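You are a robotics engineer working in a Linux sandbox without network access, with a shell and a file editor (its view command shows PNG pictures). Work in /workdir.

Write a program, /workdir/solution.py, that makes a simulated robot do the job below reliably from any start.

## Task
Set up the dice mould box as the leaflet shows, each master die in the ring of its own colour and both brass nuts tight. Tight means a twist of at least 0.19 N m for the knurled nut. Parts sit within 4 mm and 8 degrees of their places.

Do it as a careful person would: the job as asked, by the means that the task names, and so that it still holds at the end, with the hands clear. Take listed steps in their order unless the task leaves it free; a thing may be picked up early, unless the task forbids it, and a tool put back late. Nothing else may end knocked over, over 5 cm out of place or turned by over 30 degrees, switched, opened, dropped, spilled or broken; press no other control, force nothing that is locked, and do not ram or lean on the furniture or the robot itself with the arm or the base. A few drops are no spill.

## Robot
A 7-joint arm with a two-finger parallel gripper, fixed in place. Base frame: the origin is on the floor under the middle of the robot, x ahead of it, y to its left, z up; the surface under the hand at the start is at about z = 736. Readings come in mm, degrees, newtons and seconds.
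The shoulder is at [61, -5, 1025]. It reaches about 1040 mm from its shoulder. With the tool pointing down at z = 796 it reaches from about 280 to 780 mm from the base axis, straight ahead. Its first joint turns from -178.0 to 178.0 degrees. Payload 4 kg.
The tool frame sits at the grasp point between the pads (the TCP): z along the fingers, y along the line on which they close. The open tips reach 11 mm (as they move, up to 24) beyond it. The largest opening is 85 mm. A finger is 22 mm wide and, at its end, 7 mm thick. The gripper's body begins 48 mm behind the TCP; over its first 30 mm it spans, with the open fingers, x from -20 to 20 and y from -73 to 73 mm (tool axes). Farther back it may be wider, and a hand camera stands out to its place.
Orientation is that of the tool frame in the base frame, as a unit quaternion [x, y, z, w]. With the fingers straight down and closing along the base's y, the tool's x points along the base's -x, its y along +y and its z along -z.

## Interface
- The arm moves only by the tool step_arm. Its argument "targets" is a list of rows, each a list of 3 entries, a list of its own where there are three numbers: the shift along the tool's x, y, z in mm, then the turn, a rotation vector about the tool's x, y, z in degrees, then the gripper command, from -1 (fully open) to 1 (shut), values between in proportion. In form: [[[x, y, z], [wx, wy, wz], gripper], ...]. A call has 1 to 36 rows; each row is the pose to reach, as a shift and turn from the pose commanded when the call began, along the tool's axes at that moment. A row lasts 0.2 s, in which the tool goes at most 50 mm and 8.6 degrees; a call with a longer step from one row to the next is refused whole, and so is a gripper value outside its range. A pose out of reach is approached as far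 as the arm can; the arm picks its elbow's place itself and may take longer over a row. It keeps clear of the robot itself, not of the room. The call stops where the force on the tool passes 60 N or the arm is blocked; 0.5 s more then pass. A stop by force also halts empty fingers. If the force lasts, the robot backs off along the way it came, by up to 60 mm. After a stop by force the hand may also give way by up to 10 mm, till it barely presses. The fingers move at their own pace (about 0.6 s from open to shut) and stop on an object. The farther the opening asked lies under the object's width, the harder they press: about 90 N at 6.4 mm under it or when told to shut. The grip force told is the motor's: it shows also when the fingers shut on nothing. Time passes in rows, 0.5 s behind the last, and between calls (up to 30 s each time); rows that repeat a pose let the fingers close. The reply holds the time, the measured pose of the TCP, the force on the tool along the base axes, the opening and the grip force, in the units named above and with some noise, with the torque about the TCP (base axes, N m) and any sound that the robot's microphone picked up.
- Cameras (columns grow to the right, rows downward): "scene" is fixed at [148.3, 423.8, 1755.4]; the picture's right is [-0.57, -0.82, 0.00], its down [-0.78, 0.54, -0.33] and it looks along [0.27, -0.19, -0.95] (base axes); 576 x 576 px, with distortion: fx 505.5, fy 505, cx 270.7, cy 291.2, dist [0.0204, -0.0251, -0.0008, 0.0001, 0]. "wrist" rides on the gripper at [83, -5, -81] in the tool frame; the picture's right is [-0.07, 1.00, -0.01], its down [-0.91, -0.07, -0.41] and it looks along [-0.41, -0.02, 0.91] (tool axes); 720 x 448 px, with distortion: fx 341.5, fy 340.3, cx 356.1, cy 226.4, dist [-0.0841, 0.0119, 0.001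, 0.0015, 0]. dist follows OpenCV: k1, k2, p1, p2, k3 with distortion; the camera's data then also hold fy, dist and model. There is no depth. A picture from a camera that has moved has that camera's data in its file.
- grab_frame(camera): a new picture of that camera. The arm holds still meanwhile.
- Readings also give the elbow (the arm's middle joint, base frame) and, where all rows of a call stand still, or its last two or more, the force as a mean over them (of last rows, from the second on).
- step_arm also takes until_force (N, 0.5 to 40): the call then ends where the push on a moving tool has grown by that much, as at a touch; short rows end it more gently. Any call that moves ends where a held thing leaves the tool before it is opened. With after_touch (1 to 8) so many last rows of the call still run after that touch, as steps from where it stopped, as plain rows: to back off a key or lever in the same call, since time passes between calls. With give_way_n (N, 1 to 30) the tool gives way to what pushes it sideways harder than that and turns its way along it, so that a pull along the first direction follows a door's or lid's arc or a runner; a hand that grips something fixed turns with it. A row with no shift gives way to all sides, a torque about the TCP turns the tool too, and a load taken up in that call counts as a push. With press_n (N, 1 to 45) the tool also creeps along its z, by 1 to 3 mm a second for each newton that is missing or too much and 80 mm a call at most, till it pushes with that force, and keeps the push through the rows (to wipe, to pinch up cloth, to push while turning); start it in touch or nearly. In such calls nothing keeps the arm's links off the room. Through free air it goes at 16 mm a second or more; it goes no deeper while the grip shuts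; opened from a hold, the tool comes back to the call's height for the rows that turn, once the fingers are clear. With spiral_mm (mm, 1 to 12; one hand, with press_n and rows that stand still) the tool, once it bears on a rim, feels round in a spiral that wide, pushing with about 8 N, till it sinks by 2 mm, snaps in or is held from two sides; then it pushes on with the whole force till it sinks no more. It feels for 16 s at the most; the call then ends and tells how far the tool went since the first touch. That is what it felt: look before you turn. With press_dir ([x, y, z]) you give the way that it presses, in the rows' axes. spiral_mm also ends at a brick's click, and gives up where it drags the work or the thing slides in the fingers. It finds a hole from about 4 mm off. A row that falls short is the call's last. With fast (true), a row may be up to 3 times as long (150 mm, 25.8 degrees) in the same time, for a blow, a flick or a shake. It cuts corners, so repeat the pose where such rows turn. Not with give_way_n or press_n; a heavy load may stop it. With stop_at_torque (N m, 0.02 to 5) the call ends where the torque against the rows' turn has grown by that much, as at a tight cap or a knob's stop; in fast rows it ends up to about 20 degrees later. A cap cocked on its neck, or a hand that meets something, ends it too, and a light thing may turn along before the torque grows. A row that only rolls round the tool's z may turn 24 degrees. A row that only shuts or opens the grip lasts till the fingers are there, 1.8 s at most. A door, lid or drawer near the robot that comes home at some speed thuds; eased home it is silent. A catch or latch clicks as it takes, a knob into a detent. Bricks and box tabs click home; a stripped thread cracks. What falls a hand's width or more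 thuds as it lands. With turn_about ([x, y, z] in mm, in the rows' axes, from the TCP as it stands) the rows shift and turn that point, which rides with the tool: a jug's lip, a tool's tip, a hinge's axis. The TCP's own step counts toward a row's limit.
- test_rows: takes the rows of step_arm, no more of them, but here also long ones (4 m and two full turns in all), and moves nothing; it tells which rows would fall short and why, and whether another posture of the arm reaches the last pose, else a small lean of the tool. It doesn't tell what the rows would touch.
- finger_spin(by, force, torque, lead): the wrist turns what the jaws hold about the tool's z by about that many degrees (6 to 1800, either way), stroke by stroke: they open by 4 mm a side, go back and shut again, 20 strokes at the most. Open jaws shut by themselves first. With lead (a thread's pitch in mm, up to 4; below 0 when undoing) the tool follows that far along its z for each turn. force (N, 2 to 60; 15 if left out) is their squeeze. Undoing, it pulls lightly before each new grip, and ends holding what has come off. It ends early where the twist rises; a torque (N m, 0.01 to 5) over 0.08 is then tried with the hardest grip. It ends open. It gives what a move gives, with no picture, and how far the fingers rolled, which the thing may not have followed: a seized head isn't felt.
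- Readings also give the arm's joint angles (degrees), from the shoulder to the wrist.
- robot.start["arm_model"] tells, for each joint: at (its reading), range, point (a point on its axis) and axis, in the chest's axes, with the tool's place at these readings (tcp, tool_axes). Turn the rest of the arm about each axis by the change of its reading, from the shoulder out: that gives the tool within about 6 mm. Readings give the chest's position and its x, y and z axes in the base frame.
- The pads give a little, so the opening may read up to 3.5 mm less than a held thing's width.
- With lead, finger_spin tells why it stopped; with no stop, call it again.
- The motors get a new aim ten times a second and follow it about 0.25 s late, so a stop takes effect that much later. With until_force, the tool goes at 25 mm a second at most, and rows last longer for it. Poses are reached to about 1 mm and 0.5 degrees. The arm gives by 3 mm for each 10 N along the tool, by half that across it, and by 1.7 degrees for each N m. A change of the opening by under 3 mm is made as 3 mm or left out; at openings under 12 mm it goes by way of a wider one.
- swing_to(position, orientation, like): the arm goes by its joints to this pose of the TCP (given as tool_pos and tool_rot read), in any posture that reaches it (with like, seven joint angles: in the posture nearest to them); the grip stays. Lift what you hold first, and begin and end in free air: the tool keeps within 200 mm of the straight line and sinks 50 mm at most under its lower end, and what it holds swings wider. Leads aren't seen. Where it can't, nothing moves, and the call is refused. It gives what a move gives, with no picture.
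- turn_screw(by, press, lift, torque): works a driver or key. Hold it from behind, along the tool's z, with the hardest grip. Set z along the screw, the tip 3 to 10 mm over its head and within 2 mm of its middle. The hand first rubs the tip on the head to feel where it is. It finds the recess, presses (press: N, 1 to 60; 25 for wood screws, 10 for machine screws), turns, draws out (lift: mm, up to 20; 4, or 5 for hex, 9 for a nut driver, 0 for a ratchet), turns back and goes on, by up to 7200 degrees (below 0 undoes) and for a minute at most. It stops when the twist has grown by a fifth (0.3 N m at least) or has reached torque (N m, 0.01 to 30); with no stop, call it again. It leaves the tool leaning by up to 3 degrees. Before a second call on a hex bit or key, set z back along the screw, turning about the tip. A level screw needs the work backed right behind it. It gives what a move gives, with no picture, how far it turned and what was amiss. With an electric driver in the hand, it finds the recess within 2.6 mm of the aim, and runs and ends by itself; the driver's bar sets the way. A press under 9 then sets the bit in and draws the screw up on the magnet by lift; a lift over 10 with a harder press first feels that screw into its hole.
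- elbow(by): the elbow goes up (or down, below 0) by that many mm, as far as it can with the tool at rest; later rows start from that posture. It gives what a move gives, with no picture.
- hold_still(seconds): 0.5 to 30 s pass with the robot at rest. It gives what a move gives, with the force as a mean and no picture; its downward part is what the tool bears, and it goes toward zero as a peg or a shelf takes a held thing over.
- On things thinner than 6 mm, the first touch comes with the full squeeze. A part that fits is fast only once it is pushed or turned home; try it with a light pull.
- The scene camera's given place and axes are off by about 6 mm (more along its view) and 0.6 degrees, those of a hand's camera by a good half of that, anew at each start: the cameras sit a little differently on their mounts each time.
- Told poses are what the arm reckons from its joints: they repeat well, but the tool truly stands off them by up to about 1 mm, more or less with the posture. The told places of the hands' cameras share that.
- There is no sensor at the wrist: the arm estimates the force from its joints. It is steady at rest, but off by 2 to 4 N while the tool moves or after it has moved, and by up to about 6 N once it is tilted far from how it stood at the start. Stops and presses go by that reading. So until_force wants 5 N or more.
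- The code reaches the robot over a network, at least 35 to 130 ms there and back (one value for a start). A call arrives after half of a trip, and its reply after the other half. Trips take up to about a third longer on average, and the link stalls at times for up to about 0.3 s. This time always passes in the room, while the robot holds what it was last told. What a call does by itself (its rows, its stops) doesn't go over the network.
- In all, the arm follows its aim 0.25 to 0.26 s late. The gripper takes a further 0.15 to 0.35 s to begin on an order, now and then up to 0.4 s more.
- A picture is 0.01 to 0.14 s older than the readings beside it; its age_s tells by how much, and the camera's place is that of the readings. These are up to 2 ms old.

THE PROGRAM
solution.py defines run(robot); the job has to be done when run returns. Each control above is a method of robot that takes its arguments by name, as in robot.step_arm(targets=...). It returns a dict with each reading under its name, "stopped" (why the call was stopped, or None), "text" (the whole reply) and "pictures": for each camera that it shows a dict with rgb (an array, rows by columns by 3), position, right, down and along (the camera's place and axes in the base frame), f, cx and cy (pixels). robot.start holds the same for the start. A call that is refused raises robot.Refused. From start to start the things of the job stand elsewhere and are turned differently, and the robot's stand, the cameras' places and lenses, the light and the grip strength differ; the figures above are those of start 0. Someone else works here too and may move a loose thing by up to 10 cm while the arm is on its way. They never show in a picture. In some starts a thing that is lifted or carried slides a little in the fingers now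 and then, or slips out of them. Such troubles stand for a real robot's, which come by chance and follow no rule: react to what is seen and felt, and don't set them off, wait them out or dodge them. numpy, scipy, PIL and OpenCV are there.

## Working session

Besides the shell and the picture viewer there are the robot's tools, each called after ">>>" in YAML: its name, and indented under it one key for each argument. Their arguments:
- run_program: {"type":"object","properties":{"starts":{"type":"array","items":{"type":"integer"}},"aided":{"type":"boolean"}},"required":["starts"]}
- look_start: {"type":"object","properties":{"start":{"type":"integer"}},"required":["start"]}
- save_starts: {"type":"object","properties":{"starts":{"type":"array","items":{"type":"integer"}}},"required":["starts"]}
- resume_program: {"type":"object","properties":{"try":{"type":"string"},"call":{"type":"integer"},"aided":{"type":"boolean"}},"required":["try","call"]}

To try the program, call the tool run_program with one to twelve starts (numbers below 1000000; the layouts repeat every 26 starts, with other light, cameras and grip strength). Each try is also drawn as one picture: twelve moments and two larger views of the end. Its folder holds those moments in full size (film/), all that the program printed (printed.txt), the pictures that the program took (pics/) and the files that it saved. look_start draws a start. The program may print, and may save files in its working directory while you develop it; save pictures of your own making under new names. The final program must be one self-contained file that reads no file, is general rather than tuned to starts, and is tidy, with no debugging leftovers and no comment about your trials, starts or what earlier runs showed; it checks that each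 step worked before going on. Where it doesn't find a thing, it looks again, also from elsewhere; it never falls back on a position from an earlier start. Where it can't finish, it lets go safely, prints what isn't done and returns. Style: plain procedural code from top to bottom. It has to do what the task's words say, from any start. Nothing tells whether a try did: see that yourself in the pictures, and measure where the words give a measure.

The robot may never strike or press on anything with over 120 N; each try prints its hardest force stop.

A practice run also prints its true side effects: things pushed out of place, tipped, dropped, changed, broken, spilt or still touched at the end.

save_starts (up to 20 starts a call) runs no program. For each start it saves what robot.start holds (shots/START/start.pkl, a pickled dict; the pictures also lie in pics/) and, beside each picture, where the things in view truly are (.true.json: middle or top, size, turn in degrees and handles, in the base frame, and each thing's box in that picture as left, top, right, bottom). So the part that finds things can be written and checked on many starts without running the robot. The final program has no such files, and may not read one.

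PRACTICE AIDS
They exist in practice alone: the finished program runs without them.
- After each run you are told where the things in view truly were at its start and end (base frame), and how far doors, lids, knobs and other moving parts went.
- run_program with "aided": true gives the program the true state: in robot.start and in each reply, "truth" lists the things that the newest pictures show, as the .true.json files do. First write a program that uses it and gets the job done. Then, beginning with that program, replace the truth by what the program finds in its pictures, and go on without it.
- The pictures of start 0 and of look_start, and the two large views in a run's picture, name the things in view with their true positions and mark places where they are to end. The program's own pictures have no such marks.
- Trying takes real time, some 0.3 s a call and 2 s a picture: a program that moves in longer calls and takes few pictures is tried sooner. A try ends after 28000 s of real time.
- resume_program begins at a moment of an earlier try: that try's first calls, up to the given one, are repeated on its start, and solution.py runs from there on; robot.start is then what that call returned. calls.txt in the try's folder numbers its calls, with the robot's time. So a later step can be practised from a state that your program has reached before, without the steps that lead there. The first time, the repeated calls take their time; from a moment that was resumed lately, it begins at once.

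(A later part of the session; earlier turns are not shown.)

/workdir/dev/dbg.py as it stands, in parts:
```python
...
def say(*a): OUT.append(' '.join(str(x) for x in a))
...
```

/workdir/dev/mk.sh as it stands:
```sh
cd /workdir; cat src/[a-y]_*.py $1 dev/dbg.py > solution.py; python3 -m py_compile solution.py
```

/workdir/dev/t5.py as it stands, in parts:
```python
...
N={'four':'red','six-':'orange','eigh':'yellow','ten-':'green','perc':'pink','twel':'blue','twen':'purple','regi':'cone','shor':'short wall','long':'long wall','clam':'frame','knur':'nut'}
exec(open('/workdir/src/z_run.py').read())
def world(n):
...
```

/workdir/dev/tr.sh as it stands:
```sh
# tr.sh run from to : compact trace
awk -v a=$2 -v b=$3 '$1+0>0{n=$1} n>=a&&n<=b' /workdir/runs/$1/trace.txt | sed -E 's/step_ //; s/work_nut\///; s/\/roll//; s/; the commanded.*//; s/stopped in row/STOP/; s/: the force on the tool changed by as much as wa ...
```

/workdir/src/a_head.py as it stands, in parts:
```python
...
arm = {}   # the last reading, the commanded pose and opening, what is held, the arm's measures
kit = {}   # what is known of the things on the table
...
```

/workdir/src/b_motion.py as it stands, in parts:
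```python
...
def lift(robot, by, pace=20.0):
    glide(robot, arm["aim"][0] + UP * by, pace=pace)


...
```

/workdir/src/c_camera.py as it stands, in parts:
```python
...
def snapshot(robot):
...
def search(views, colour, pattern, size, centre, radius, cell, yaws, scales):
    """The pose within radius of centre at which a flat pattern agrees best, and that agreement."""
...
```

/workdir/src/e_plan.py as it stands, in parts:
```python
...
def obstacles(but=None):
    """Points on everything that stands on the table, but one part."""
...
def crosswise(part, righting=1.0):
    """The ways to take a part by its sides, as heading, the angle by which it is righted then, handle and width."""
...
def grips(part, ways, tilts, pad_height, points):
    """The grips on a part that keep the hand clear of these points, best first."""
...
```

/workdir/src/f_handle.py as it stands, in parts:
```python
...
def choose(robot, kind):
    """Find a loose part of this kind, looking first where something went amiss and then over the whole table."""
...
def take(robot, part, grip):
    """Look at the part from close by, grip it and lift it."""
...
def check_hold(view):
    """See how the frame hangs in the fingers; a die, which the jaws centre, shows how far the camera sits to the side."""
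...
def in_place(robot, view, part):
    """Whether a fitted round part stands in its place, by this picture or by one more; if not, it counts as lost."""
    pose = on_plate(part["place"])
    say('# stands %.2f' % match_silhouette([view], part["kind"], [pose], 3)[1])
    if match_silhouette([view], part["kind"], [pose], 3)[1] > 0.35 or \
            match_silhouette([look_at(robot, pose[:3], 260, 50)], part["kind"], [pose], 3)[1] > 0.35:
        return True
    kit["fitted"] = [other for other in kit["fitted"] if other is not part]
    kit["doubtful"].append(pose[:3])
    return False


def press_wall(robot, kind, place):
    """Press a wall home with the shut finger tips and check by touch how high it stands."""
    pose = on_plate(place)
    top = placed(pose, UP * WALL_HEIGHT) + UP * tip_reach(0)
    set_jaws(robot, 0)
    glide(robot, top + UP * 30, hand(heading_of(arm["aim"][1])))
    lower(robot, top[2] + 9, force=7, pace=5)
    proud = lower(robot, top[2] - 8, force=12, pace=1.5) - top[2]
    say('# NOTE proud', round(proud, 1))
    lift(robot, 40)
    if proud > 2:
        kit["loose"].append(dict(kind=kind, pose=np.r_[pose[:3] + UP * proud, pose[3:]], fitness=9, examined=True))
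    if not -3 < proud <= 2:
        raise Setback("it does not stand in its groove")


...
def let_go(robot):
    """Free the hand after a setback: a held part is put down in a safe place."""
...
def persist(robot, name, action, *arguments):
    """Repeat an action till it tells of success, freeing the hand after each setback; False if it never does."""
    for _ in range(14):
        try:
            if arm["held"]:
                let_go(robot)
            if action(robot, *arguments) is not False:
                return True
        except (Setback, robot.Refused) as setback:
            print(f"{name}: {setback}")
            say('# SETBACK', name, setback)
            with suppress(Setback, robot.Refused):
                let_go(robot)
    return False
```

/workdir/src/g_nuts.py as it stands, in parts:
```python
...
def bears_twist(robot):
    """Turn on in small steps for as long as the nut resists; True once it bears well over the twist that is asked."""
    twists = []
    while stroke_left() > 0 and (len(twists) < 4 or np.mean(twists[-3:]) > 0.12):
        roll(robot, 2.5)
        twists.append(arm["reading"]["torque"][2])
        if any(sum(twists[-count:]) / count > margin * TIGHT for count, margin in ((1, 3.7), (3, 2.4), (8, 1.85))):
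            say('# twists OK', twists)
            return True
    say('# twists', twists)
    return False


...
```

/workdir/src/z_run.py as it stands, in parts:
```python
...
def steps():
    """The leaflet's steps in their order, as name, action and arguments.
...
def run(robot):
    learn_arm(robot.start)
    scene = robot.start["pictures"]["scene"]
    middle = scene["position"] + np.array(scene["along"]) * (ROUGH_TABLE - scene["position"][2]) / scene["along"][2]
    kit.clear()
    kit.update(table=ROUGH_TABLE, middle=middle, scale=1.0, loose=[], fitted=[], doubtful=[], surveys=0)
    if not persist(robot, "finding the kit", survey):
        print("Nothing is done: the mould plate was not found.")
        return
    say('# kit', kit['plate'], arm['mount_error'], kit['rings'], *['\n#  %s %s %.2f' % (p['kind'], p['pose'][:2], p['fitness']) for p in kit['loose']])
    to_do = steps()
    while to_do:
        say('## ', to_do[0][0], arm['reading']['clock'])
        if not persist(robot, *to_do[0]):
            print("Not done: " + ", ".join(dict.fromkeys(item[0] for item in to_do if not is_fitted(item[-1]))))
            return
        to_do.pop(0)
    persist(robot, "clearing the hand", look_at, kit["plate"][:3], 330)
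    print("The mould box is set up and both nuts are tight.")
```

```bash
cd /workdir && cat > dev/sum.py <<'EOF'
# short report of runs: sum.py prefix [v]
import sys,glob,re,numpy as np
for d in sorted(glob.glob(f'/workdir/runs/{sys.argv[1]}*')):
    try: T=open(d+'/trace.txt').read().split('\n')
    except FileNotFoundError: continue
    print('==',d.split('/')[-1]);stp='';last='';seen={}
    def nums(l): return [float(x) for x in re.findall(r'-?\d+\.?\d*(?:e-?\d+)?',l)]
    def col(p,i): return [nums(l)[i] for l in T if l.startswith(p)] or [np.nan]
    for l in T:
        if l.startswith('## '): stp=' '.join(l[4:].replace('fitting ','').split()[:-1])
        if l[:1].isdigit(): last=l.split()[0]
        if l.startswith(('# SETBACK','# NOTE')+(('# twists',) if len(sys.argv)>2 else ())) and 'proud' not in l and 'slipped' not in l:
            seen[l]=seen.get(l,0)+1
            if seen[l]<3: print(' ',last,re.sub(r'(\.\d)\d{3,}',r'\1',re.sub(r' +',' ',l[2:170])))
        elif 'heard' in l or ('stopped' in l and 'as much as was asked' not in l and 'torque grew' not in l):
            print(' ',last,stp,*l.split()[1:3],'t',re.search(r' t ([\d.]+)',l)[1],re.sub(r'; the commanded.*','',l[l.index(' w '):])[:100])
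    tr=col('# short',1);n=[int(a) for a,b in zip(tr,tr[1:]+[1]) if b==1]
    print('  stands min %.2f'%min(col('# stands',0)),'pecks',*n,'proud',*col('# NOTE proud',0))
EOF
python3 dev/sum.py 022
```

```text
== 022_start101
  631 NOTE turned 1963.6 62.3
  651 NOTE turned 1776.9 62.6
  673 NOTE turned 2053.2 61.7
  stands min 0.46 pecks 1 1 1 2 1 1 1 1 1 2 2 1 1 1 1 1 1 1 proud -0.1 -0.6 -0.6 -0.2
== 022_start102
  560 a nut swing line_up t 979.8  w 18.7 0.1 heard: thud stopped: the held thing left the tool
  715 NOTE turned 2089.1 61.1
  758 NOTE turned 2044.1 58.2
  780 NOTE turned 2129.8 61.5
  stands min 0.53 pecks 1 1 3 5 1 1 1 1 1 5 2 1 1 1 1 1 2 3 proud -0.5 -0.5 -0.3 -0.7
== 022_start103
  488 a frame step_ line_up t 799.9  w 6.4 0.0 stopped in row 4: the held thing left the tool
  673 NOTE turned 2237.9 60.7
  721 NOTE turned 2166.6 61.3
  738 NOTE turned 2273.0 61.2
  stands min 0.37 pecks 2 2 4 1 1 1 1 5 2 2 2 1 1 1 1 1 1 1 proud -0.7 -0.4 -0.6 -0.2
== 022_start104
  365 a cone step_ rearrange/set_down t 644.0  w 5.7 0.0 heard: thud stopped in row 3: the held thing left the tool
  442 a long wall step_ line_up t 806.0  w 0.0 61.8 heard: thud stopped in row 4: the held thing left the tool
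  485 SETBACK fitting a long wall it was not found
  501 SETBACK fitting a long wall it was not found
  stands min 0.04 pecks 1 5 1 1 1 1 1 1 1 1 1 1 proud -0.1
== 022_start106
  108 the green die step_ line_up t 173.8  w 11.5 0.1 stopped in row 4: the held thing left the tool
  277 SETBACK fitting a cone it is not where it was seen
  417 SETBACK fitting a cone the fingers did not get hold of it
  615 a frame step_ line_up t 1119.0  w 6.1 0.1 stopped in row 4: the held thing left the tool
  777 SETBACK fitting a nut it is not where it was seen
  985 a nut step_ rearrange/set_down t 1971.7  w 16.6 0.1 stopped in row 4: the held thing left the tool
  stands min 0.00 pecks 1 2 1 1 1 1 7 2 2 1 1 1 1 1 1 1 proud -0.4 -0.2 -0.4 -0.4
== 022_start108
  445 a frame step_ take/lift t 753.2  w 7.2 0.0 stopped in row 3: the held thing left the tool
  505 a nut step_ rearrange/set_down t 866.2  w 25.6 16.8 stops so far: 1, the hardest at 66 N stopped in row 4: the force on the tool passed its
  505 SETBACK fitting a nut the arm did not get there
  509 a nut step_ let_go/set_down t 870.7  w 26.0 17.2 stops so far: 2, the hardest at 66 N stopped in row 4: the force on the tool passed its
  513 a nut step_ let_go/set_down t 875.2  w 26.0 17.0 stops so far: 3, the hardest at 66 N stopped in row 4: the force on the tool passed its
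  513 SETBACK fitting a nut the arm did not get there
  517 a nut step_ let_go/set_down t 879.8  w 26.0 16.6 stops so far: 4, the hardest at 66 N stopped in row 4: the force on the tool passed its
  521 a nut step_ let_go/set_down t 884.5  w 25.6 17.0 stops so far: 5, the hardest at 66 N stopped in row 4: the arm was blocked (hand on som
  525 a nut step_ let_go/set_down t 889.3  w 25.6 16.9 stops so far: 6, the hardest at 66 N stopped in row 4: the arm was blocked (hand on som
  529 a nut step_ let_go/set_down t 894.2  w 25.6 16.8 stops so far: 7, the hardest at 66 N stopped in row 4: the arm was blocked (hand on som
  533 a nut step_ let_go/set_down t 899.1  w 25.6 16.4 stops so far: 8, the hardest at 66 N stopped in row 4: the arm was blocked (hand on som
  634 SETBACK fitting a nut it was not found
  660 SETBACK fitting a nut there is no room for the fingers
  662 SETBACK fitting a nut there is no room for the fingers
  stands min 0.44 pecks 5 1 1 2 1 2 1 1 1 1 1 1 1 1 1 1 1 proud -0.6 -0.8 -0.2 -0.4
== 022_start109
  87 the blue die swing line_up t 165.3  w 14.7 0.0 heard: thud stopped: the held thing left the tool
  859 NOTE turned 2658.5 59.3
  884 NOTE turned 1610.5 64.5
  913 NOTE turned 2736.3 62.7
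  stands min 0.49 pecks 1 1 1 2 1 1 1 5 5 1 2 10 7 1 1 15 2 1 proud 0.1 0.0 -0.2 0.3
== 022_start110
  732 NOTE turned 2715.1 59.0
  746 SETBACK tightening the first nut the plate was not found again
  756 SETBACK tightening the first nut the plate was not found again
  769 SETBACK tightening the first nut the arm did not get there
  776 SETBACK tightening the first nut the arm did not get there
  stands min 0.34 pecks 1 1 1 1 1 1 1 2 5 1 2 1 1 1 1 1 3 5 proud -0.0 -0.2 0.0 -0.1
== 022_start111
  42 the purple die step_ line_up t 85.4  w 14.8 0.3 stopped in row 1: the held thing left the tool
  273 the red die swing line_up t 536.3  w 14.8 0.1 heard: thud stopped: the held thing left the tool
  667 SETBACK fitting a long wall it did not go into its seat
  788 SETBACK fitting a nut it is not where it was seen
  1057 SETBACK fitting a nut it is not where it was seen
  1258 a nut step_ rearrange/take/lift t 2461.0  w 18.9 0.1 stopped in row 3: the held thing left the tool
  stands min 0.16 pecks 1 1 2 2 1 2 3 1 1 1 1 1 39 1 3 1 1 1 proud -0.3 -0.3 -0.2 -0.7
== 022_start112
  113 the pink die step_ rearrange/set_down/lower t 201.5  w 15.6 6.8 stopped in row 1: the held thing left the tool
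  277 the orange die swing line_up t 544.7  w 14.9 0.1 heard: thud stopped: the held thing left the tool
  590 SETBACK fitting a frame it has slid in the fingers
  606 a frame step_ line_up t 1114.5  w 4.8 0.2 stopped in row 3: the held thing left the tool
  638 SETBACK fitting a frame it has slid in the fingers
  888 NOTE turned 2316.4 59.7
  926 NOTE turned 2181.0 60.5
  961 NOTE turned 2577.5 58.9
  stands min 0.00 pecks 1 1 1 5 1 1 1 1 5 1 2 1 1 1 1 1 1 2 proud -0.8 -0.8 -1.0 -0.5
```

```bash
cd /workdir && sh dev/tr.sh 022_start103 479 489 170; echo; sh dev/tr.sh 022_start108 438 446 170; echo;  sh dev/tr.sh 022_start112 578 607 170; echo; sh dev/tr.sh 022_start104 438 443 170
```

```text
479 take/set_jaws  p 535.7 31.2 863.3 h 9.9 0.1 0.0 F 0.6 -0.2 -0.3 T -0.04 0.0 0.03 w 22.8 0.1
480 take  p 535.0 31.3 881.2 h 9.9 0.1 0.0 F 1.6 -1.3 -0.6 T 0.19 0.3 -0.02 w 22.8 0.0
481 swing take  p 694.7 -69.9 881.7 h -87.6 0.0 0.0 F 0.6 -0.8 1.0 T 0.08 0.22 0.04 w 22.8 0.1
482 take  p 695.1 -69.9 820.4 h -87.4 0.0 0.0 F 1.0 -1.4 0.5 T 0.28 0.1 0.0 w 22.8 0.1
483 PIC 76 take
# frame [ 0.03 -0.52  0.06  0.    0.   -0.02  0.  ] 0.8195488721804511
484 take  p 695.8 -70.0 806.1 h -87.4 0.0 0.0 F 1.8 0.2 1.6 T 0.02 0.34 -0.19 w 22.8 0.2
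485 take {'uf': 9} p 695.4 -69.6 770.2 h -87.4 0.0 0.0 F -1.3 -1.9 -1.1 T 0.27 -0.09 0.11 w 22.8 0.1
486 take/set_jaws  p 695.3 -69.7 770.5 h -87.4 0.0 0.0 F 0.0 -0.1 -0.8 T 0.08 0.06 0.11 w 12.0 69.9
487 take/lift  p 695.5 -70.2 790.1 h -87.6 0.1 0.1 F 2.1 -0.3 -1.3 T 0.03 0.51 0.01 w 12.0 69.4
488 line_up  p 695.6 -69.8 868.3 h -87.6 0.0 -0.2 F 1.6 -1.0 -1.1 T 0.23 0.38 0.15 w 6.4 0.0 STOP 4: the held thing left the tool
# SETBACK fitting a frame it slipped out of the fingers
489 let_go/set_jaws  p 695.6 -70.1 868.3 h -87.4 0.0 -0.2 F 1.3 -1.7 -0.9 T 0.32 0.32 0.16 w 10.4 0.0

438 take  p 535.0 229.0 892.9 h 9.4 -0.1 -0.0 F 0.3 -0.5 0.6 T 0.14 0.29 -0.1 w 22.8 0.1
439 swing take  p 767.0 68.4 893.2 h -80.4 9.9 0.0 F -1.7 0.9 0.4 T -0.11 -0.02 0.08 w 22.8 0.1
440 take  p 777.2 69.4 833.3 h -80.4 9.9 0.0 F 0.5 -0.5 3.4 T 0.2 0.16 0.07 w 22.8 0.1
441 PIC 72 take
# frame [-0.27 -0.69 -0.14  0.    0.    0.02  0.  ] 0.9148936170212766
442 take  p 776.7 67.3 820.3 h -80.4 9.9 -0.1 F -1.6 -0.7 1.7 T 0.11 -0.16 0.19 w 22.8 0.1
443 take {'uf': 9} p 777.3 60.0 783.6 h -80.4 9.9 0.0 F -0.8 -1.1 2.4 T 0.32 0.11 -0.03 w 22.8 0.0
444 take/set_jaws  p 777.3 60.1 783.9 h -80.2 9.9 0.0 F -0.5 -1.5 1.5 T 0.24 0.05 -0.02 w 12.4 29.8
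445 take/lift  p 778.2 60.7 803.9 h -80.4 9.9 -0.1 F 0.7 -2.2 1.5 T 0.33 0.14 0.07 w 7.2 0.0 STOP 3: the held thing left the tool
# SETBACK fitting a frame it slipped out of the fingers
446 let_go/set_jaws  p 778.3 60.7 804.0 h -80.4 9.9 -0.2 F 0.7 -2.2 1.6 T 0.33 0.13 0.07 w 11.2 0.0

578 take/set_jaws  p 617.8 51.7 874.2 h -2.6 0.0 0.0 F 1.2 -1.6 -1.0 T 0.19 0.13 -0.16 w 22.8 0.3
579 take  p 617.9 51.8 894.3 h -2.6 0.0 0.0 F 0.3 -0.5 -0.4 T 0.1 -0.13 -0.08 w 22.8 0.2
580 swing take  p 714.0 4.5 895.2 h 84.6 25.0 0.1 F 0.4 -1.8 0.3 T 0.27 0.13 0.0 w 22.8 0.1
581 take  p 714.1 5.2 832.3 h 84.6 25.1 0.0 F -1.4 -1.7 -0.1 T 0.23 -0.1 -0.15 w 22.8 0.0
582 PIC 98 take
# frame [ 0.27 -0.53 -0.45  0.    0.    0.02  0.  ] 0.8863636363636364
583 take  p 714.4 10.4 819.4 h 84.6 25.0 0.1 F 1.8 -1.8 -0.9 T 0.29 0.26 0.16 w 22.8 0.0
584 take {'uf': 9} p 716.0 26.0 786.4 h 84.6 25.0 -0.0 F 1.0 -2.0 1.7 T 0.13 -0.03 0.11 w 22.8 0.4
585 take/set_jaws  p 715.9 25.2 786.1 h 84.6 25.0 -0.0 F 0.7 -1.7 0.1 T 0.14 0.02 0.15 w 11.3 53.8
586 take/lift  p 716.0 25.3 806.9 h 84.5 25.2 -0.1 F 0.0 -1.9 -0.1 T 0.28 -0.11 -0.03 w 11.3 53.6
587 line_up  p 715.7 25.3 895.3 h 84.6 25.0 -0.2 F 1.4 -1.9 0.2 T 0.15 0.35 0.2 w 11.3 53.6
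588 swing line_up  p 570.8 138.1 932.1 h 87.2 25.3 0.0 F 0.8 -2.0 -1.0 T 0.24 0.2 0.07 w 11.5 53.5
589 line_up/lower {'uf': 9} p 570.6 138.5 882.0 h 87.2 24.9 0.1 F -0.4 -3.2 -0.7 T 0.23 -0.1 0.04 w 11.5 53.6
590 PIC 99 line_up
# hold [ 0.21 -3.4  -0.67 -0.62 -0.    0.26  0.  ] 0.37662337662337664
# SETBACK fitting a frame it has slid in the fingers
591 let_go/lift  p 570.1 137.9 902.1 h 87.2 24.8 0.1 F 0.0 -1.9 -2.3 T 0.24 0.0 -0.17 w 11.5 53.5
592 swing let_go/set_down  p 715.9 24.4 895.3 h 84.6 25.1 -0.1 F 0.5 -1.3 -1.3 T 0.08 0.17 0.06 w 11.5 53.4
593 let_go/set_down  p 715.8 25.3 806.4 h 84.6 25.1 -0.1 F 0.5 -1.1 -1.3 T -0.01 0.1 -0.06 w 11.5 53.8
594 let_go/set_down/lower {'uf': 5} p 715.9 25.2 786.1 h 84.8 25.1 0.1 F 1.3 -1.7 0.6 T 0.09 0.3 0.14 w 11.3 53.4 STOP 12
595 let_go/set_down/release/set_jaws  p 715.9 25.3 786.1 h 84.8 25.1 0.1 F -0.1 -1.6 0.9 T 0.25 0.09 0.0 w 18.5 0.0
596 let_go/set_down/release/lift  p 715.5 24.8 840.9 h 84.8 25.0 0.0 F -0.3 -3.1 -0.1 T 0.56 0.03 -0.2 w 18.5 0.0
# plan frame 7.4 22.5 25.0 [622.2 137.9 814.1] 87.4 [84.75 25.    0.  ]
597 take/set_jaws  p 716.0 25.0 841.3 h 84.8 25.0 0.0 F 0.8 -2.7 -1.5 T 0.6 0.09 -0.1 w 22.3 0.0
598 take  p 715.4 24.8 894.5 h 84.7 24.9 0.1 F -0.1 -3.6 -0.7 T 0.55 -0.05 -0.2 w 22.3 0.0
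599 swing take  p 714.3 5.0 895.2 h 84.8 25.1 0.1 F 0.3 -1.1 1.1 T 0.0 0.1 -0.02 w 22.3 0.1
600 take  p 714.4 4.7 831.3 h 84.8 25.1 0.1 F -0.6 -2.1 0.3 T 0.24 -0.1 0.11 w 22.3 0.0
601 PIC 100 take
# frame [ 0.05 -0.41 -0.02  0.    0.    0.16  0.  ] 0.8345323741007195
602 take  p 714.6 9.6 818.4 h 84.7 25.1 0.1 F 0.2 -2.0 -0.4 T 0.2 0.14 -0.14 w 22.3 0.0
603 take {'uf': 9} p 715.2 25.5 785.4 h 84.8 25.1 0.1 F 2.0 -2.2 0.2 T 0.4 0.25 0.17 w 22.3 0.3
604 take/set_jaws  p 716.7 24.9 786.7 h 84.8 25.1 0.1 F 1.7 -1.8 2.9 T 0.19 0.2 -0.1 w 11.5 54.1
605 take/lift  p 715.8 25.1 806.0 h 84.8 24.9 -0.1 F -0.3 -2.8 -2.3 T 0.19 0.01 -0.1 w 11.5 54.4
606 line_up  p 715.5 24.8 888.8 h 84.7 25.0 -0.0 F 0.6 -2.5 -0.2 T 0.28 0.18 0.12 w 4.8 0.2 STOP 3: the held thing left the tool
# SETBACK fitting a frame it slipped out of the fingers
607 let_go/set_jaws  p 715.3 24.9 888.9 h 84.7 25.0 0.2 F 1.5 -1.7 0.8 T 0.2 0.18 0.19 w 9.6 0.1

438 take  p 658.1 -76.8 833.7 h -83.7 -0.0 0.2 F 0.6 0.8 -0.2 T -0.19 0.05 -0.04 w 14.7 0.1
439 take {'uf': 9} p 658.0 -77.0 797.3 h -83.7 -0.0 0.3 F -0.2 -0.2 0.9 T 0.11 0.03 -0.02 w 14.7 0.1
440 take/set_jaws  p 658.1 -77.0 797.7 h -83.5 -0.0 0.3 F -0.1 -0.1 1.0 T 0.11 0.02 0.01 w 4.8 74.2
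441 take/lift  p 657.5 -76.7 818.0 h -83.7 -0.0 0.3 F 1.2 0.9 -0.7 T -0.12 0.08 -0.1 w 4.8 73.4
442 line_up  p 657.9 -76.4 912.2 h -83.7 0.2 0.0 F 0.0 -0.3 -0.3 T 0.12 0.03 -0.06 w 0.0 61.8 heard: thud STOP 4: the held thing left the tool
# SETBACK fitting a long wall it slipped out of the fingers
443 let_go/set_jaws  p 657.8 -76.4 912.1 h -83.7 0.2 0.0 F 0.0 -0.3 -0.2 T 0.11 0.04 -0.06 w 3.9 0.1
```

```bash
cd /workdir && python3 - <<'EOF'
import glob,re
for d in sorted(glob.glob('runs/022*')):
    T=open(d+'/trace.txt').read().split('\n');o=[];last=None
    for l in T:
        if l.startswith('# short'): last=l.split()[2]
        if l.startswith('## '):
            if last:o.append(last)
            last=None
    print(d[-3:],'short',*o)
    print('   hold',*[re.findall(r'-?\d+\.\d*',l)[0] for l in T if l.startswith('# hold') and len(l)<45], [l[7:70] for l in T if l.startswith('# hold') and len(l)>=45])
EOF
sh dev/tr.sh 022_start106 612 615 170; sh dev/tr.sh 022_start112 110 116 170; cat runs/022_start103/printed.txt | head; sed -n 486,490p runs/022_start103/calls.txt | cut -c1-250
```

```text
101 short 1.1 1.5 1.0 1.0 1.0 1.0 1.3 1.4 1.3 0.6 1.1 -0.8 -0.8 -0.9 -0.7 -1.2 -1.9 -1.5
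   hold 0.17 -0.75 -0.46 -0.14 -1.01 -0.14 0.57 ['[ 0.51  0.21  0.2   1.   -0.11  0.08  0.  ] 0.8461538461538461']
102 short 0.9 0.9 0.6 0.9 0.8 0.5 0.8 0.6 0.5 0.9 0.5 -0.4 -0.9 -0.2 -0.7 -1.4 -0.7 -0.4
   hold -0.05 -0.82 -0.11 -0.09 -0.06 -0.31 -0.28 ['[-0.32  0.11  0.06 -1.01 -0.31 -0.05  0.  ] 0.8536585365853658']
103 short 1.3 1.0 3.1 1.1 1.3 1.4 1.2 1.0 1.4 0.5 1.3 -0.4 -0.6 -0.6 -0.4 -1.3 -0.2 -0.5
   hold 0.13 -0.51 1.24 -0.21 -0.21 0.14 0.04 ['[-0.52 -0.01 -0.29 -0.59  0.29  0.07  0.  ] 0.8472222222222222']
104 short 0.7 1.2 1.1 0.8 1.6 1.3 1.4 1.3 0.3 0.7 0.9 -0.9
   hold -1.04 0.12 -0.65 -0.1 -1.24 -0.92 -0.18 []
106 short 0.6 1.1 0.4 0.9 0.7 0.9 1.9 1.3 0.8 0.7 0.5 -0.3 -0.4 -0.2 -0.7 -1.1
   hold -0.43 -0.15 -0.82 -0.59 -0.62 0.31 2.1 ['[-0.22 -0.18 -0.76 -1.07  0.48 -0.15  0.  ] 0.8717948717948718']
108 short 1.2 0.6 0.5 0.9 1.0 0.9 0.9 1.2 0.4 1.1 -0.2 -0.5 -0.6 3.8 -0.9 -0.3 -0.6
   hold -0.15 0.04 -0.45 -0.32 -0.38 0.41 -0.65 ['[-0.22  0.4   0.66 -0.24  0.92 -0.17  0.  ] 0.8137254901960784']
109 short 1.0 1.2 1.2 1.1 0.1 0.6 1.4 1.4 0.9 0.7 1.4 -0.4 -0.6 -0.9 -0.5 3.9 0.2 0.2
   hold 0.16 -0.89 -1.27 -0.25 -0.41 -0.94 -0.08 ['[ 0.16 -0.45 -0.17 -0.9   0.23 -0.12  0.  ] 0.8783783783783784']
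110 short 0.6 0.8 0.8 0.8 0.8 0.3 0.7 0.8 1.2 0.9 1.1 -0.8 -0.6 -0.6 -0.4 -0.2 0.6 0.5
   hold -0.38 -0.64 -0.77 -0.41 -0.53 -0.44 -0.03 ['[-0.01 -0.21  0.07 -0.15  0.39  0.16  0.  ] 0.7128712871287128']
111 short 0.8 0.8 0.3 1.1 0.7 0.3 0.5 0.6 1.1 0.5 0.8 6.4 -0.9 5.4 -0.7 -2.0 -0.0
   hold 0.2 -1.02 -0.37 -0.12 -1.16 -0.61 -0.21 ['[-0.18  0.3  -6.93 -0.38 -0.24 -0.21  0.  ] 0.9193548387096774']
112 short 0.5 0.0 0.3 0.2 0.3 0.3 0.5 -0.1 -0.1 -0.1 0.6 -0.3 -0.5 -1.0 -0.4 -1.1 -0.1 0.2
   hold -0.54 -0.2 -0.79 0.22 -0.76 -0.47 -0.27 ['[ 0.21 -3.4  -0.67 -0.62 -0.    0.26  0.  ] 0.37662337662337664', '[ 0.12 -3.29 -1.05 -0.43  0.01  0.21  0.  ] 0.379746835443038', '[ 0.   -1.79 -0.82 -0.6   0.14  0.2   0.  ] 0.7']
612 take {'uf': 9} p 413.6 -611.2 764.7 h -136.5 -0.3 0.0 F 0.2 -0.1 -0.9 T 0.02 -0.01 -0.13 w 22.1 0.1
613 take/set_jaws  p 413.7 -611.2 765.1 h -136.5 -0.3 0.0 F 0.0 0.2 -0.6 T -0.05 -0.09 -0.13 w 11.2 38.4
614 take/lift  p 413.7 -611.4 785.2 h -136.5 -0.1 0.1 F 1.4 0.6 -1.6 T -0.11 0.27 -0.17 w 11.2 38.1
615 line_up  p 413.9 -612.0 859.5 h -136.5 -0.1 -0.3 F -0.7 1.2 1.6 T -0.21 -0.09 -0.16 w 6.1 0.1 STOP 4: the held thing left the tool
# SETBACK fitting a frame it slipped out of the fingers
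110 rearrange/set_down  p 756.9 519.4 895.4 h 36.9 30.1 0.0 F 0.8 -2.5 1.9 T 0.32 0.28 0.17 w 19.9 41.7
111 swing rearrange/set_down  p 444.0 544.0 895.2 h 24.3 29.9 0.3 F 1.1 -1.4 2.7 T 0.12 0.33 0.16 w 19.7 41.5
112 rearrange/set_down  p 443.9 543.6 798.5 h 24.3 29.9 0.3 F 0.3 -2.7 2.3 T 0.37 0.34 0.23 w 19.7 0.5
113 rearrange/set_down/lower {'uf': 5} p 444.4 543.9 797.9 h 24.4 30.0 0.2 F -0.3 -1.9 3.2 T 0.21 0.21 0.19 w 15.6 6.8 STOP 1: the held thing left the tool
114 rearrange/set_down/release/set_jaws  p 444.4 543.9 797.8 h 24.4 30.0 0.2 F -0.1 -2.0 2.2 T 0.2 0.22 0.21 w 27.6 0.1
115 rearrange/set_down/release/lift  p 444.5 544.1 852.5 h 24.4 30.0 0.2 F 0.6 -1.8 0.5 T 0.28 0.25 0.19 w 28.1 0.2
116 choose/pick_out/examine  p 444.4 544.2 895.0 h 24.4 30.0 0.2 F -1.0 -1.1 1.3 T 0.12 -0.09 -0.1 w 27.6 0.0
fitting a frame: it slipped out of the fingers
The mould box is set up and both nuts are tight.
real 2186
486 797.4 s step_arm
487 798.5 s step_arm
488 799.9 s step_arm
489 801.1 s step_arm
490 802.5 s step_arm
```

```bash
cd /workdir && python3 - <<'EOF'
s=open('src/z_run.py').read()
i=s.index('    to_do = steps()')
open('dev/x6.py','w').write(s[:i]+'''    def cycle(robot, firm):
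        part = choose(robot, "frame")
        grip = grips(part, crosswise(part), range(0, 46, 5), 9.5 * kit["scale"], obstacles(part))[0]
        FIRM[0] = firm
        try:
            take(robot, part, grip)
            lift(robot, 90, 30)
            robot.hold_still(seconds=4)
            check_hold(snapshot(robot))
            say('# NOTE ok', firm, arm["reading"]["grip_force"], OUT[-1])
        except Setback as e:
            say('# NOTE BAD', firm, e)
        let_go(robot)
    for k in range(10):
        persist(robot, "cycle", cycle, k % 2)
FIRM=[0]
_sj=set_jaws
def set_jaws(robot, opening): return _sj(robot, 0 if FIRM[0] and opening < 8 else opening)
''')
EOF
sh dev/mk.sh dev/x6.py
```

```text
(no output)
```

>>> run_program:
  starts: [103,106,108,112]

```text
start 103: the program ran to its end; ended at 357 s after 230 calls; force stops 0; side effects: none; picture: runs/023_start103/film.png
truly, at the start (base frame, mm): mould plate middle [551.0, -58.0, 778.0], turned -80.0 degrees; four-sided master die middle [759.0, 357.0, 754.0], turned 127.0 degrees; six-sided master die middle [830.0, 126.0, 758.0], turned 45.0 degrees; eight-sided master die middle [577.0, 342.0, 757.0], turned -5.0 degrees; ten-sided master die middle [400.0, 125.0, 757.0], turned 136.0 degrees; percentile master die middle [492.0, 389.0, 757.0], turned 114.0 degrees; twelve-sided master die middle [594.0, 142.0, 757.0], turned -113.0 degrees; twenty-sided master die middle [831.0, 275.0, 758.0], turned -96.0 degrees; register cone middle [863.0, 105.0, 747.0], turned -81.0 degrees; register cone middle [388.0, 167.0, 747.0], turned -114.0 degrees; register cone middle [674.0, 151.0, 747.0], turned -167.0 degrees; register cone middle [420.0, 35.0, 747.0], turned 154.0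 degrees; short mould wall middle [529.0, -299.0, 768.0], turned -90.0 degrees; short mould wall middle [570.0, -298.0, 768.0], turned -90.0 degrees; long mould wall middle [612.0, -298.0, 768.0], turned -90.0 degrees; long mould wall middle [654.0, -298.0, 768.0], turned -90.0 degrees
truly, at the end (base frame, mm): mould plate middle [551.0, -58.0, 778.0], turned -80.0 degrees; four-sided master die middle [759.0, 357.0, 754.0], turned 127.0 degrees; six-sided master die middle [830.0, 126.0, 758.0], turned 45.0 degrees; eight-sided master die middle [577.0, 342.0, 757.0], turned -5.0 degrees; ten-sided master die middle [400.0, 125.0, 757.0], turned 136.0 degrees; percentile master die middle [492.0, 389.0, 757.0], turned 114.0 degrees; twelve-sided master die middle [594.0, 142.0, 757.0], turned -113.0 degrees; twenty-sided master die middle [831.0, 275.0, 758.0], turned -96.0 degrees; register cone middle [863.0, 105.0, 747.0], turned -81.0 degrees; register cone middle [388.0, 167.0, 747.0], turned -114.0 degrees; register cone middle [674.0, 151.0, 747.0], turned -167.0 degrees; register cone middle [420.0, 35.0, 747.0], turned 154.0 degrees; short mould wall middle [529.0, -299.0, 768.0], turned -90.0 degrees; short mould wall middle [570.0, -298.0, 768.0], turned -90.0 degrees; long mould wall middle [612.0, -298.0, 768.0], turned -90.0 degrees; long mould wall middle [654.0, -298.0, 768.0], turned -90.0 degrees
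real 344

start 106: the program ran to its end; ended at 359 s after 225 calls; force stops 0; side effects: none; picture: runs/023_start106/film.png
truly, at the start (base frame, mm): mould plate middle [299.0, -520.0, 771.0], turned -137.0 degrees; four-sided master die middle [323.0, -321.0, 748.0], turned -157.0 degrees; six-sided master die middle [694.0, -329.0, 753.0], turned 176.0 degrees; eight-sided master die middle [587.0, -280.0, 752.0], turned 119.0 degrees; ten-sided master die middle [425.0, -394.0, 751.0], turned 71.0 degrees; percentile master die middle [535.0, -253.0, 751.0], turned 152.0 degrees; twelve-sided master die middle [179.0, -468.0, 751.0], turned 174.0 degrees; twenty-sided master die middle [570.0, -156.0, 752.0], turned 155.0 degrees; register cone middle [562.0, -469.0, 742.0], turned 83.0 degrees; register cone middle [634.0, -551.0, 742.0], turned 167.0 degrees; register cone middle [442.0, -326.0, 742.0], turned 64.0 degrees; register cone middle [373.0, -280.0, 742.0], turned -165.0 degrees; short mould wall middle [62.0, -641.0, 762.0], turned -142.0 degrees; short mould wall middle [87.0, -672.0, 762.0], turned -142.0 degrees; long mould wall middle [111.0, -703.0, 762.0], turned -142.0 degrees; long mould wall middle [136.0, -734.0, 762.0], turned -142.0 degrees
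truly, at the end (base frame, mm): mould plate middle [299.0, -520.0, 771.0], turned -137.0 degrees; four-sided master die middle [323.0, -321.0, 748.0], turned -157.0 degrees; six-sided master die middle [694.0, -329.0, 753.0], turned 176.0 degrees; eight-sided master die middle [587.0, -280.0, 752.0], turned 119.0 degrees; ten-sided master die middle [425.0, -394.0, 751.0], turned 71.0 degrees; percentile master die middle [535.0, -253.0, 751.0], turned 152.0 degrees; twelve-sided master die middle [179.0, -468.0, 751.0], turned 174.0 degrees; twenty-sided master die middle [570.0, -156.0, 752.0], turned 155.0 degrees; register cone middle [562.0, -469.0, 742.0], turned 83.0 degrees; register cone middle [634.0, -551.0, 742.0], turned 167.0 degrees; register cone middle [442.0, -326.0, 742.0], turned 64.0 degrees; register cone middle [373.0, -280.0, 742.0], turned -165.0 degrees; short mould wall middle [62.0, -641.0, 762.0], turned -142.0 degrees; short mould wall middle [87.0, -672.0, 762.0], turned -142.0 degrees; long mould wall middle [111.0, -703.0, 762.0], turned -142.0 degrees; long mould wall middle [136.0, -734.0, 762.0], turned -142.0 degrees
real 344

start 108: the program ran to its end; ended at 338 s after 225 calls; force stops 0; side effects: none; picture: runs/023_start108/film.png
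truly, at the start (base frame, mm): mould plate middle [550.0, 137.0, 791.0], turned -81.0 degrees; four-sided master die middle [536.0, 360.0, 766.0], turned -168.0 degrees; six-sided master die middle [564.0, 544.0, 771.0], turned -30.0 degrees; eight-sided master die middle [388.0, 153.0, 770.0], turned 157.0 degrees; ten-sided master die middle [506.0, 440.0, 769.0], turned 136.0 degrees; percentile master die middle [700.0, 437.0, 769.0], turned 161.0 degrees; twelve-sided master die middle [435.0, 585.0, 770.0], turned -128.0 degrees; twenty-sided master die middle [484.0, 532.0, 770.0], turned 66.0 degrees; register cone middle [588.0, 348.0, 760.0], turned -140.0 degrees; register cone middle [458.0, 346.0, 760.0], turned 173.0 degrees; register cone middle [603.0, 435.0, 760.0], turned 176.0 degrees; register cone middle [448.0, 395.0, 760.0], turned 4.0 degrees; short mould wall middle [517.0, -142.0, 781.0], turned -86.0 degrees; short mould wall middle [560.0, -139.0, 781.0], turned -86.0 degrees; long mould wall middle [603.0, -136.0, 781.0], turned -86.0 degrees; long mould wall middle [646.0, -133.0, 781.0], turned -86.0 degrees
truly, at the end (base frame, mm): mould plate middle [550.0, 137.0, 791.0], turned -81.0 degrees; four-sided master die middle [536.0, 360.0, 766.0], turned -168.0 degrees; six-sided master die middle [564.0, 544.0, 771.0], turned -30.0 degrees; eight-sided master die middle [388.0, 153.0, 770.0], turned 157.0 degrees; ten-sided master die middle [506.0, 440.0, 769.0], turned 136.0 degrees; percentile master die middle [700.0, 437.0, 769.0], turned 161.0 degrees; twelve-sided master die middle [435.0, 585.0, 770.0], turned -128.0 degrees; twenty-sided master die middle [484.0, 532.0, 770.0], turned 66.0 degrees; register cone middle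 [588.0, 348.0, 760.0], turned -140.0 degrees; register cone middle [458.0, 346.0, 760.0], turned 173.0 degrees; register cone middle [603.0, 435.0, 760.0], turned 176.0 degrees; register cone middle [448.0, 395.0, 760.0], turned 4.0 degrees; short mould wall middle [517.0, -142.0, 781.0], turned -86.0 degrees; short mould wall middle [560.0, -139.0, 781.0], turned -86.0 degrees; long mould wall middle [603.0, -136.0, 781.0], turned -86.0 degrees; long mould wall middle [646.0, -133.0, 781.0], turned -86.0 degrees
real 327

start 112: the program ran to its end; ended at 333 s after 219 calls; force stops 0; side effects: none; picture: runs/023_start112/film.png
truly, at the start (base frame, mm): mould plate middle [622.0, 138.0, 790.0], turned 87.0 degrees; four-sided master die middle [465.0, 351.0, 766.0], turned -91.0 degrees; six-sided master die middle [834.0, 321.0, 771.0], turned -124.0 degrees; eight-sided master die middle [603.0, 430.0, 770.0], turned 138.0 degrees; ten-sided master die middle [721.0, 363.0, 769.0], turned 136.0 degrees; percentile master die middle [760.0, 522.0, 769.0], turned 4.0 degrees; twelve-sided master die middle [651.0, 435.0, 769.0], turned 140.0 degrees; twenty-sided master die middle [489.0, 172.0, 770.0], turned -6.0 degrees; register cone middle [621.0, 378.0, 760.0], turned -56.0 degrees; register cone middle [733.0, 207.0, 760.0], turned -41.0 degrees; register cone middle [627.0, 286.0, 760.0], turned -144.0 degrees; register cone middle [480.0, 458.0, 760.0], turned -112.0 degrees; short mould wall middle [551.0, -137.0, 780.0], turned -90.0 degrees; short mould wall middle [591.0, -137.0, 780.0], turned -90.0 degrees; long mould wall middle [631.0, -137.0, 780.0], turned -90.0 degrees; long mould wall middle [671.0, -137.0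, 780.0], turned -90.0 degrees
truly, at the end (base frame, mm): mould plate middle [622.0, 138.0, 790.0], turned 87.0 degrees; four-sided master die middle [465.0, 351.0, 766.0], turned -91.0 degrees; six-sided master die middle [834.0, 321.0, 771.0], turned -124.0 degrees; eight-sided master die middle [603.0, 430.0, 770.0], turned 138.0 degrees; ten-sided master die middle [721.0, 363.0, 769.0], turned 136.0 degrees; percentile master die middle [760.0, 522.0, 769.0], turned 4.0 degrees; twelve-sided master die middle [651.0, 435.0, 769.0], turned 140.0 degrees; twenty-sided master die middle [489.0, 172.0, 770.0], turned -6.0 degrees; register cone middle [621.0, 378.0, 760.0], turned -56.0 degrees; register cone middle [733.0, 207.0, 760.0], turned -41.0 degrees; register cone middle [627.0, 286.0, 760.0], turned -144.0 degrees; register cone middle [480.0, 458.0, 760.0], turned -112.0 degrees; short mould wall middle [551.0, -137.0, 780.0], turned -90.0 degrees; short mould wall middle [591.0, -137.0, 780.0], turned -90.0 degrees; long mould wall middle [631.0, -137.0, 780.0], turned -90.0 degrees; long mould wall middle [671.0, -137.0, 780.0], turned -90.0 degrees
real 314
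```

```bash
cd /workdir && for n in 103 106 108 112; do echo $n; grep -E '^# (NOTE|SETB)|held thing' runs/023_start$n/trace.txt | sed -E 's/# NOTE //; s/# hold//; s/(\.[0-9]{2})[0-9]+/\1/' | cut -c1-170; done
```

```text
103
ok 0 69.3  [ 0.18 -0.29 -0.69 -0.59  0.6  -0.2   0.  ] 0.82
ok 1 69.8  [ 0.31 -0.48 -0.29 -0.6   0.62 -0.29  0.  ] 0.82
ok 0 69.7  [ 0.43 -0.87 -0.86 -0.59  0.63 -0.3   0.  ] 0.82
BAD 1 the fingers did not get hold of it
120 step_ take/lift  t 197.8 p 688.8 -138.8 790.8 h -88.1 0.2 0.1 F -1.2 0.2 0.8 T -0.03 -0.27 0.24 w 6.4 2.0 stopped in row 3: the held thing left the tool; the commande
BAD 0 it slipped out of the fingers
ok 1 69.6  [ 0.18  0.43 -0.56 -0.77  0.63 -0.24  0.  ] 0.78
ok 0 69.8  [ 0.01 -0.   -1.06 -0.7   0.63 -0.29  0.  ] 0.79
ok 1 70.0  [-0.09  0.38 -0.06 -0.47  0.66 -0.33  0.  ] 0.78
ok 0 69.7  [ 0.3   0.29 -0.85 -0.45  0.56 -0.32  0.  ] 0.78
ok 1 69.3  [ 0.38 -0.16  0.05 -0.49  0.3  -0.35  0.  ] 0.78
106
ok 0 41.9  [-0.25 -0.22 -0.18 -0.6   0.6  -0.12  0.  ] 0.87
ok 1 82.2  [-0.05 -0.18  1.3  -0.75  0.65 -0.24  0.  ] 0.85
ok 0 81.9  [-0.51 -0.14 -0.6  -0.49  0.54 -0.23  0.  ] 0.87
ok 1 81.9  [-0.36  0.2  -0.13 -0.39  0.51 -0.27  0.  ] 0.85
ok 0 82.3  [-0.07 -0.17 -0.25 -0.43  0.63 -0.25  0.  ] 0.87
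ok 1 81.5  [-0.28  0.04  0.75 -0.48  0.54 -0.18  0.  ] 0.88
ok 0 81.8  [ 0.54  0.23 -0.27 -0.62  0.6  -0.19  0.  ] 0.85
170 step_ lift  t 274.0 p 415.8 -610.9 861.4 h -136.6 -0.0 0.0 F 0.2 0.4 -1.4 T 0.0 0.0 -0.11 w 0.0 60.8 stopped in row 4: the held thing left the tool; the commanded pos
BAD 1 it slipped out of the fingers
ok 0 38.2  [-0.17 -0.3  -0.21 -0.42  0.42 -0.21  0.  ] 0.88
ok 1 81.2  [-0.46  0.36  0.24 -0.57  0.57 -0.18  0.  ] 0.89
108
BAD 0 it is not where it was seen
ok 1 29.4  [-0.01  0.47 -0.53 -0.71 -0.56  0.05  0.  ] 0.81
ok 0 18.8  [ 0.71 -0.36  0.82 -0.78 -0.61 -0.01  0.  ] 0.81
ok 1 29.8  [ 0.64  0.34 -0.08 -0.73 -0.5   0.    0.  ] 0.75
ok 0 19.0  [ 0.31  0.31 -0.59 -0.69 -0.54 -0.07  0.  ] 0.79
ok 1 29.7  [ 0.42 -0.22 -0.54 -0.67 -0.53 -0.1   0.  ] 0.80
ok 0 30.1  [-0.23  0.22 -0.82 -0.7  -0.55 -0.07  0.  ] 0.77
ok 1 28.9  [ 0.45 -0.01 -0.28 -0.73 -0.46 -0.09  0.  ] 0.80
ok 0 19.6  [ 0.48  0.15 -0.77 -0.68 -0.49 -0.06  0.  ] 0.76
ok 1 30.0  [ 0.32  0.37 -0.01 -0.65 -0.45 -0.04  0.  ] 0.76
112
ok 0 53.0  [-0.13 -0.3  -0.64 -0.91 -0.54  0.09  0.  ] 0.96
ok 1 96.9  [-0.22 -0.1  -0.86 -0.73 -0.53  0.01  0.  ] 0.90
ok 0 56.9  [-0.52 -0.18 -0.76 -0.73 -0.49 -0.06  0.  ] 0.90
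ok 1 96.7  [-0.41  0.04 -1.   -0.77 -0.5  -0.04  0.  ] 0.90
ok 0 56.4  [-0.47 -0.24 -1.15 -0.84 -0.44  0.02  0.  ] 0.90
ok 1 96.7  [-0.43 -0.11 -0.55 -0.81 -0.41 -0.05  0.  ] 0.87
ok 0 55.9  [-0.15  0.13  0.23 -0.81 -0.38  0.    0.  ] 0.93
ok 1 96.8  [-0.13 -0.19 -0.62 -0.7  -0.38  0.    0.  ] 0.84
ok 0 55.8  [ 0.01  0.07 -0.76 -0.69 -0.42  0.06  0.  ] 0.90
ok 1 96.7  [-0.22  0.   -0.14 -0.76 -0.63 -0.04  0.  ] 0.87
```

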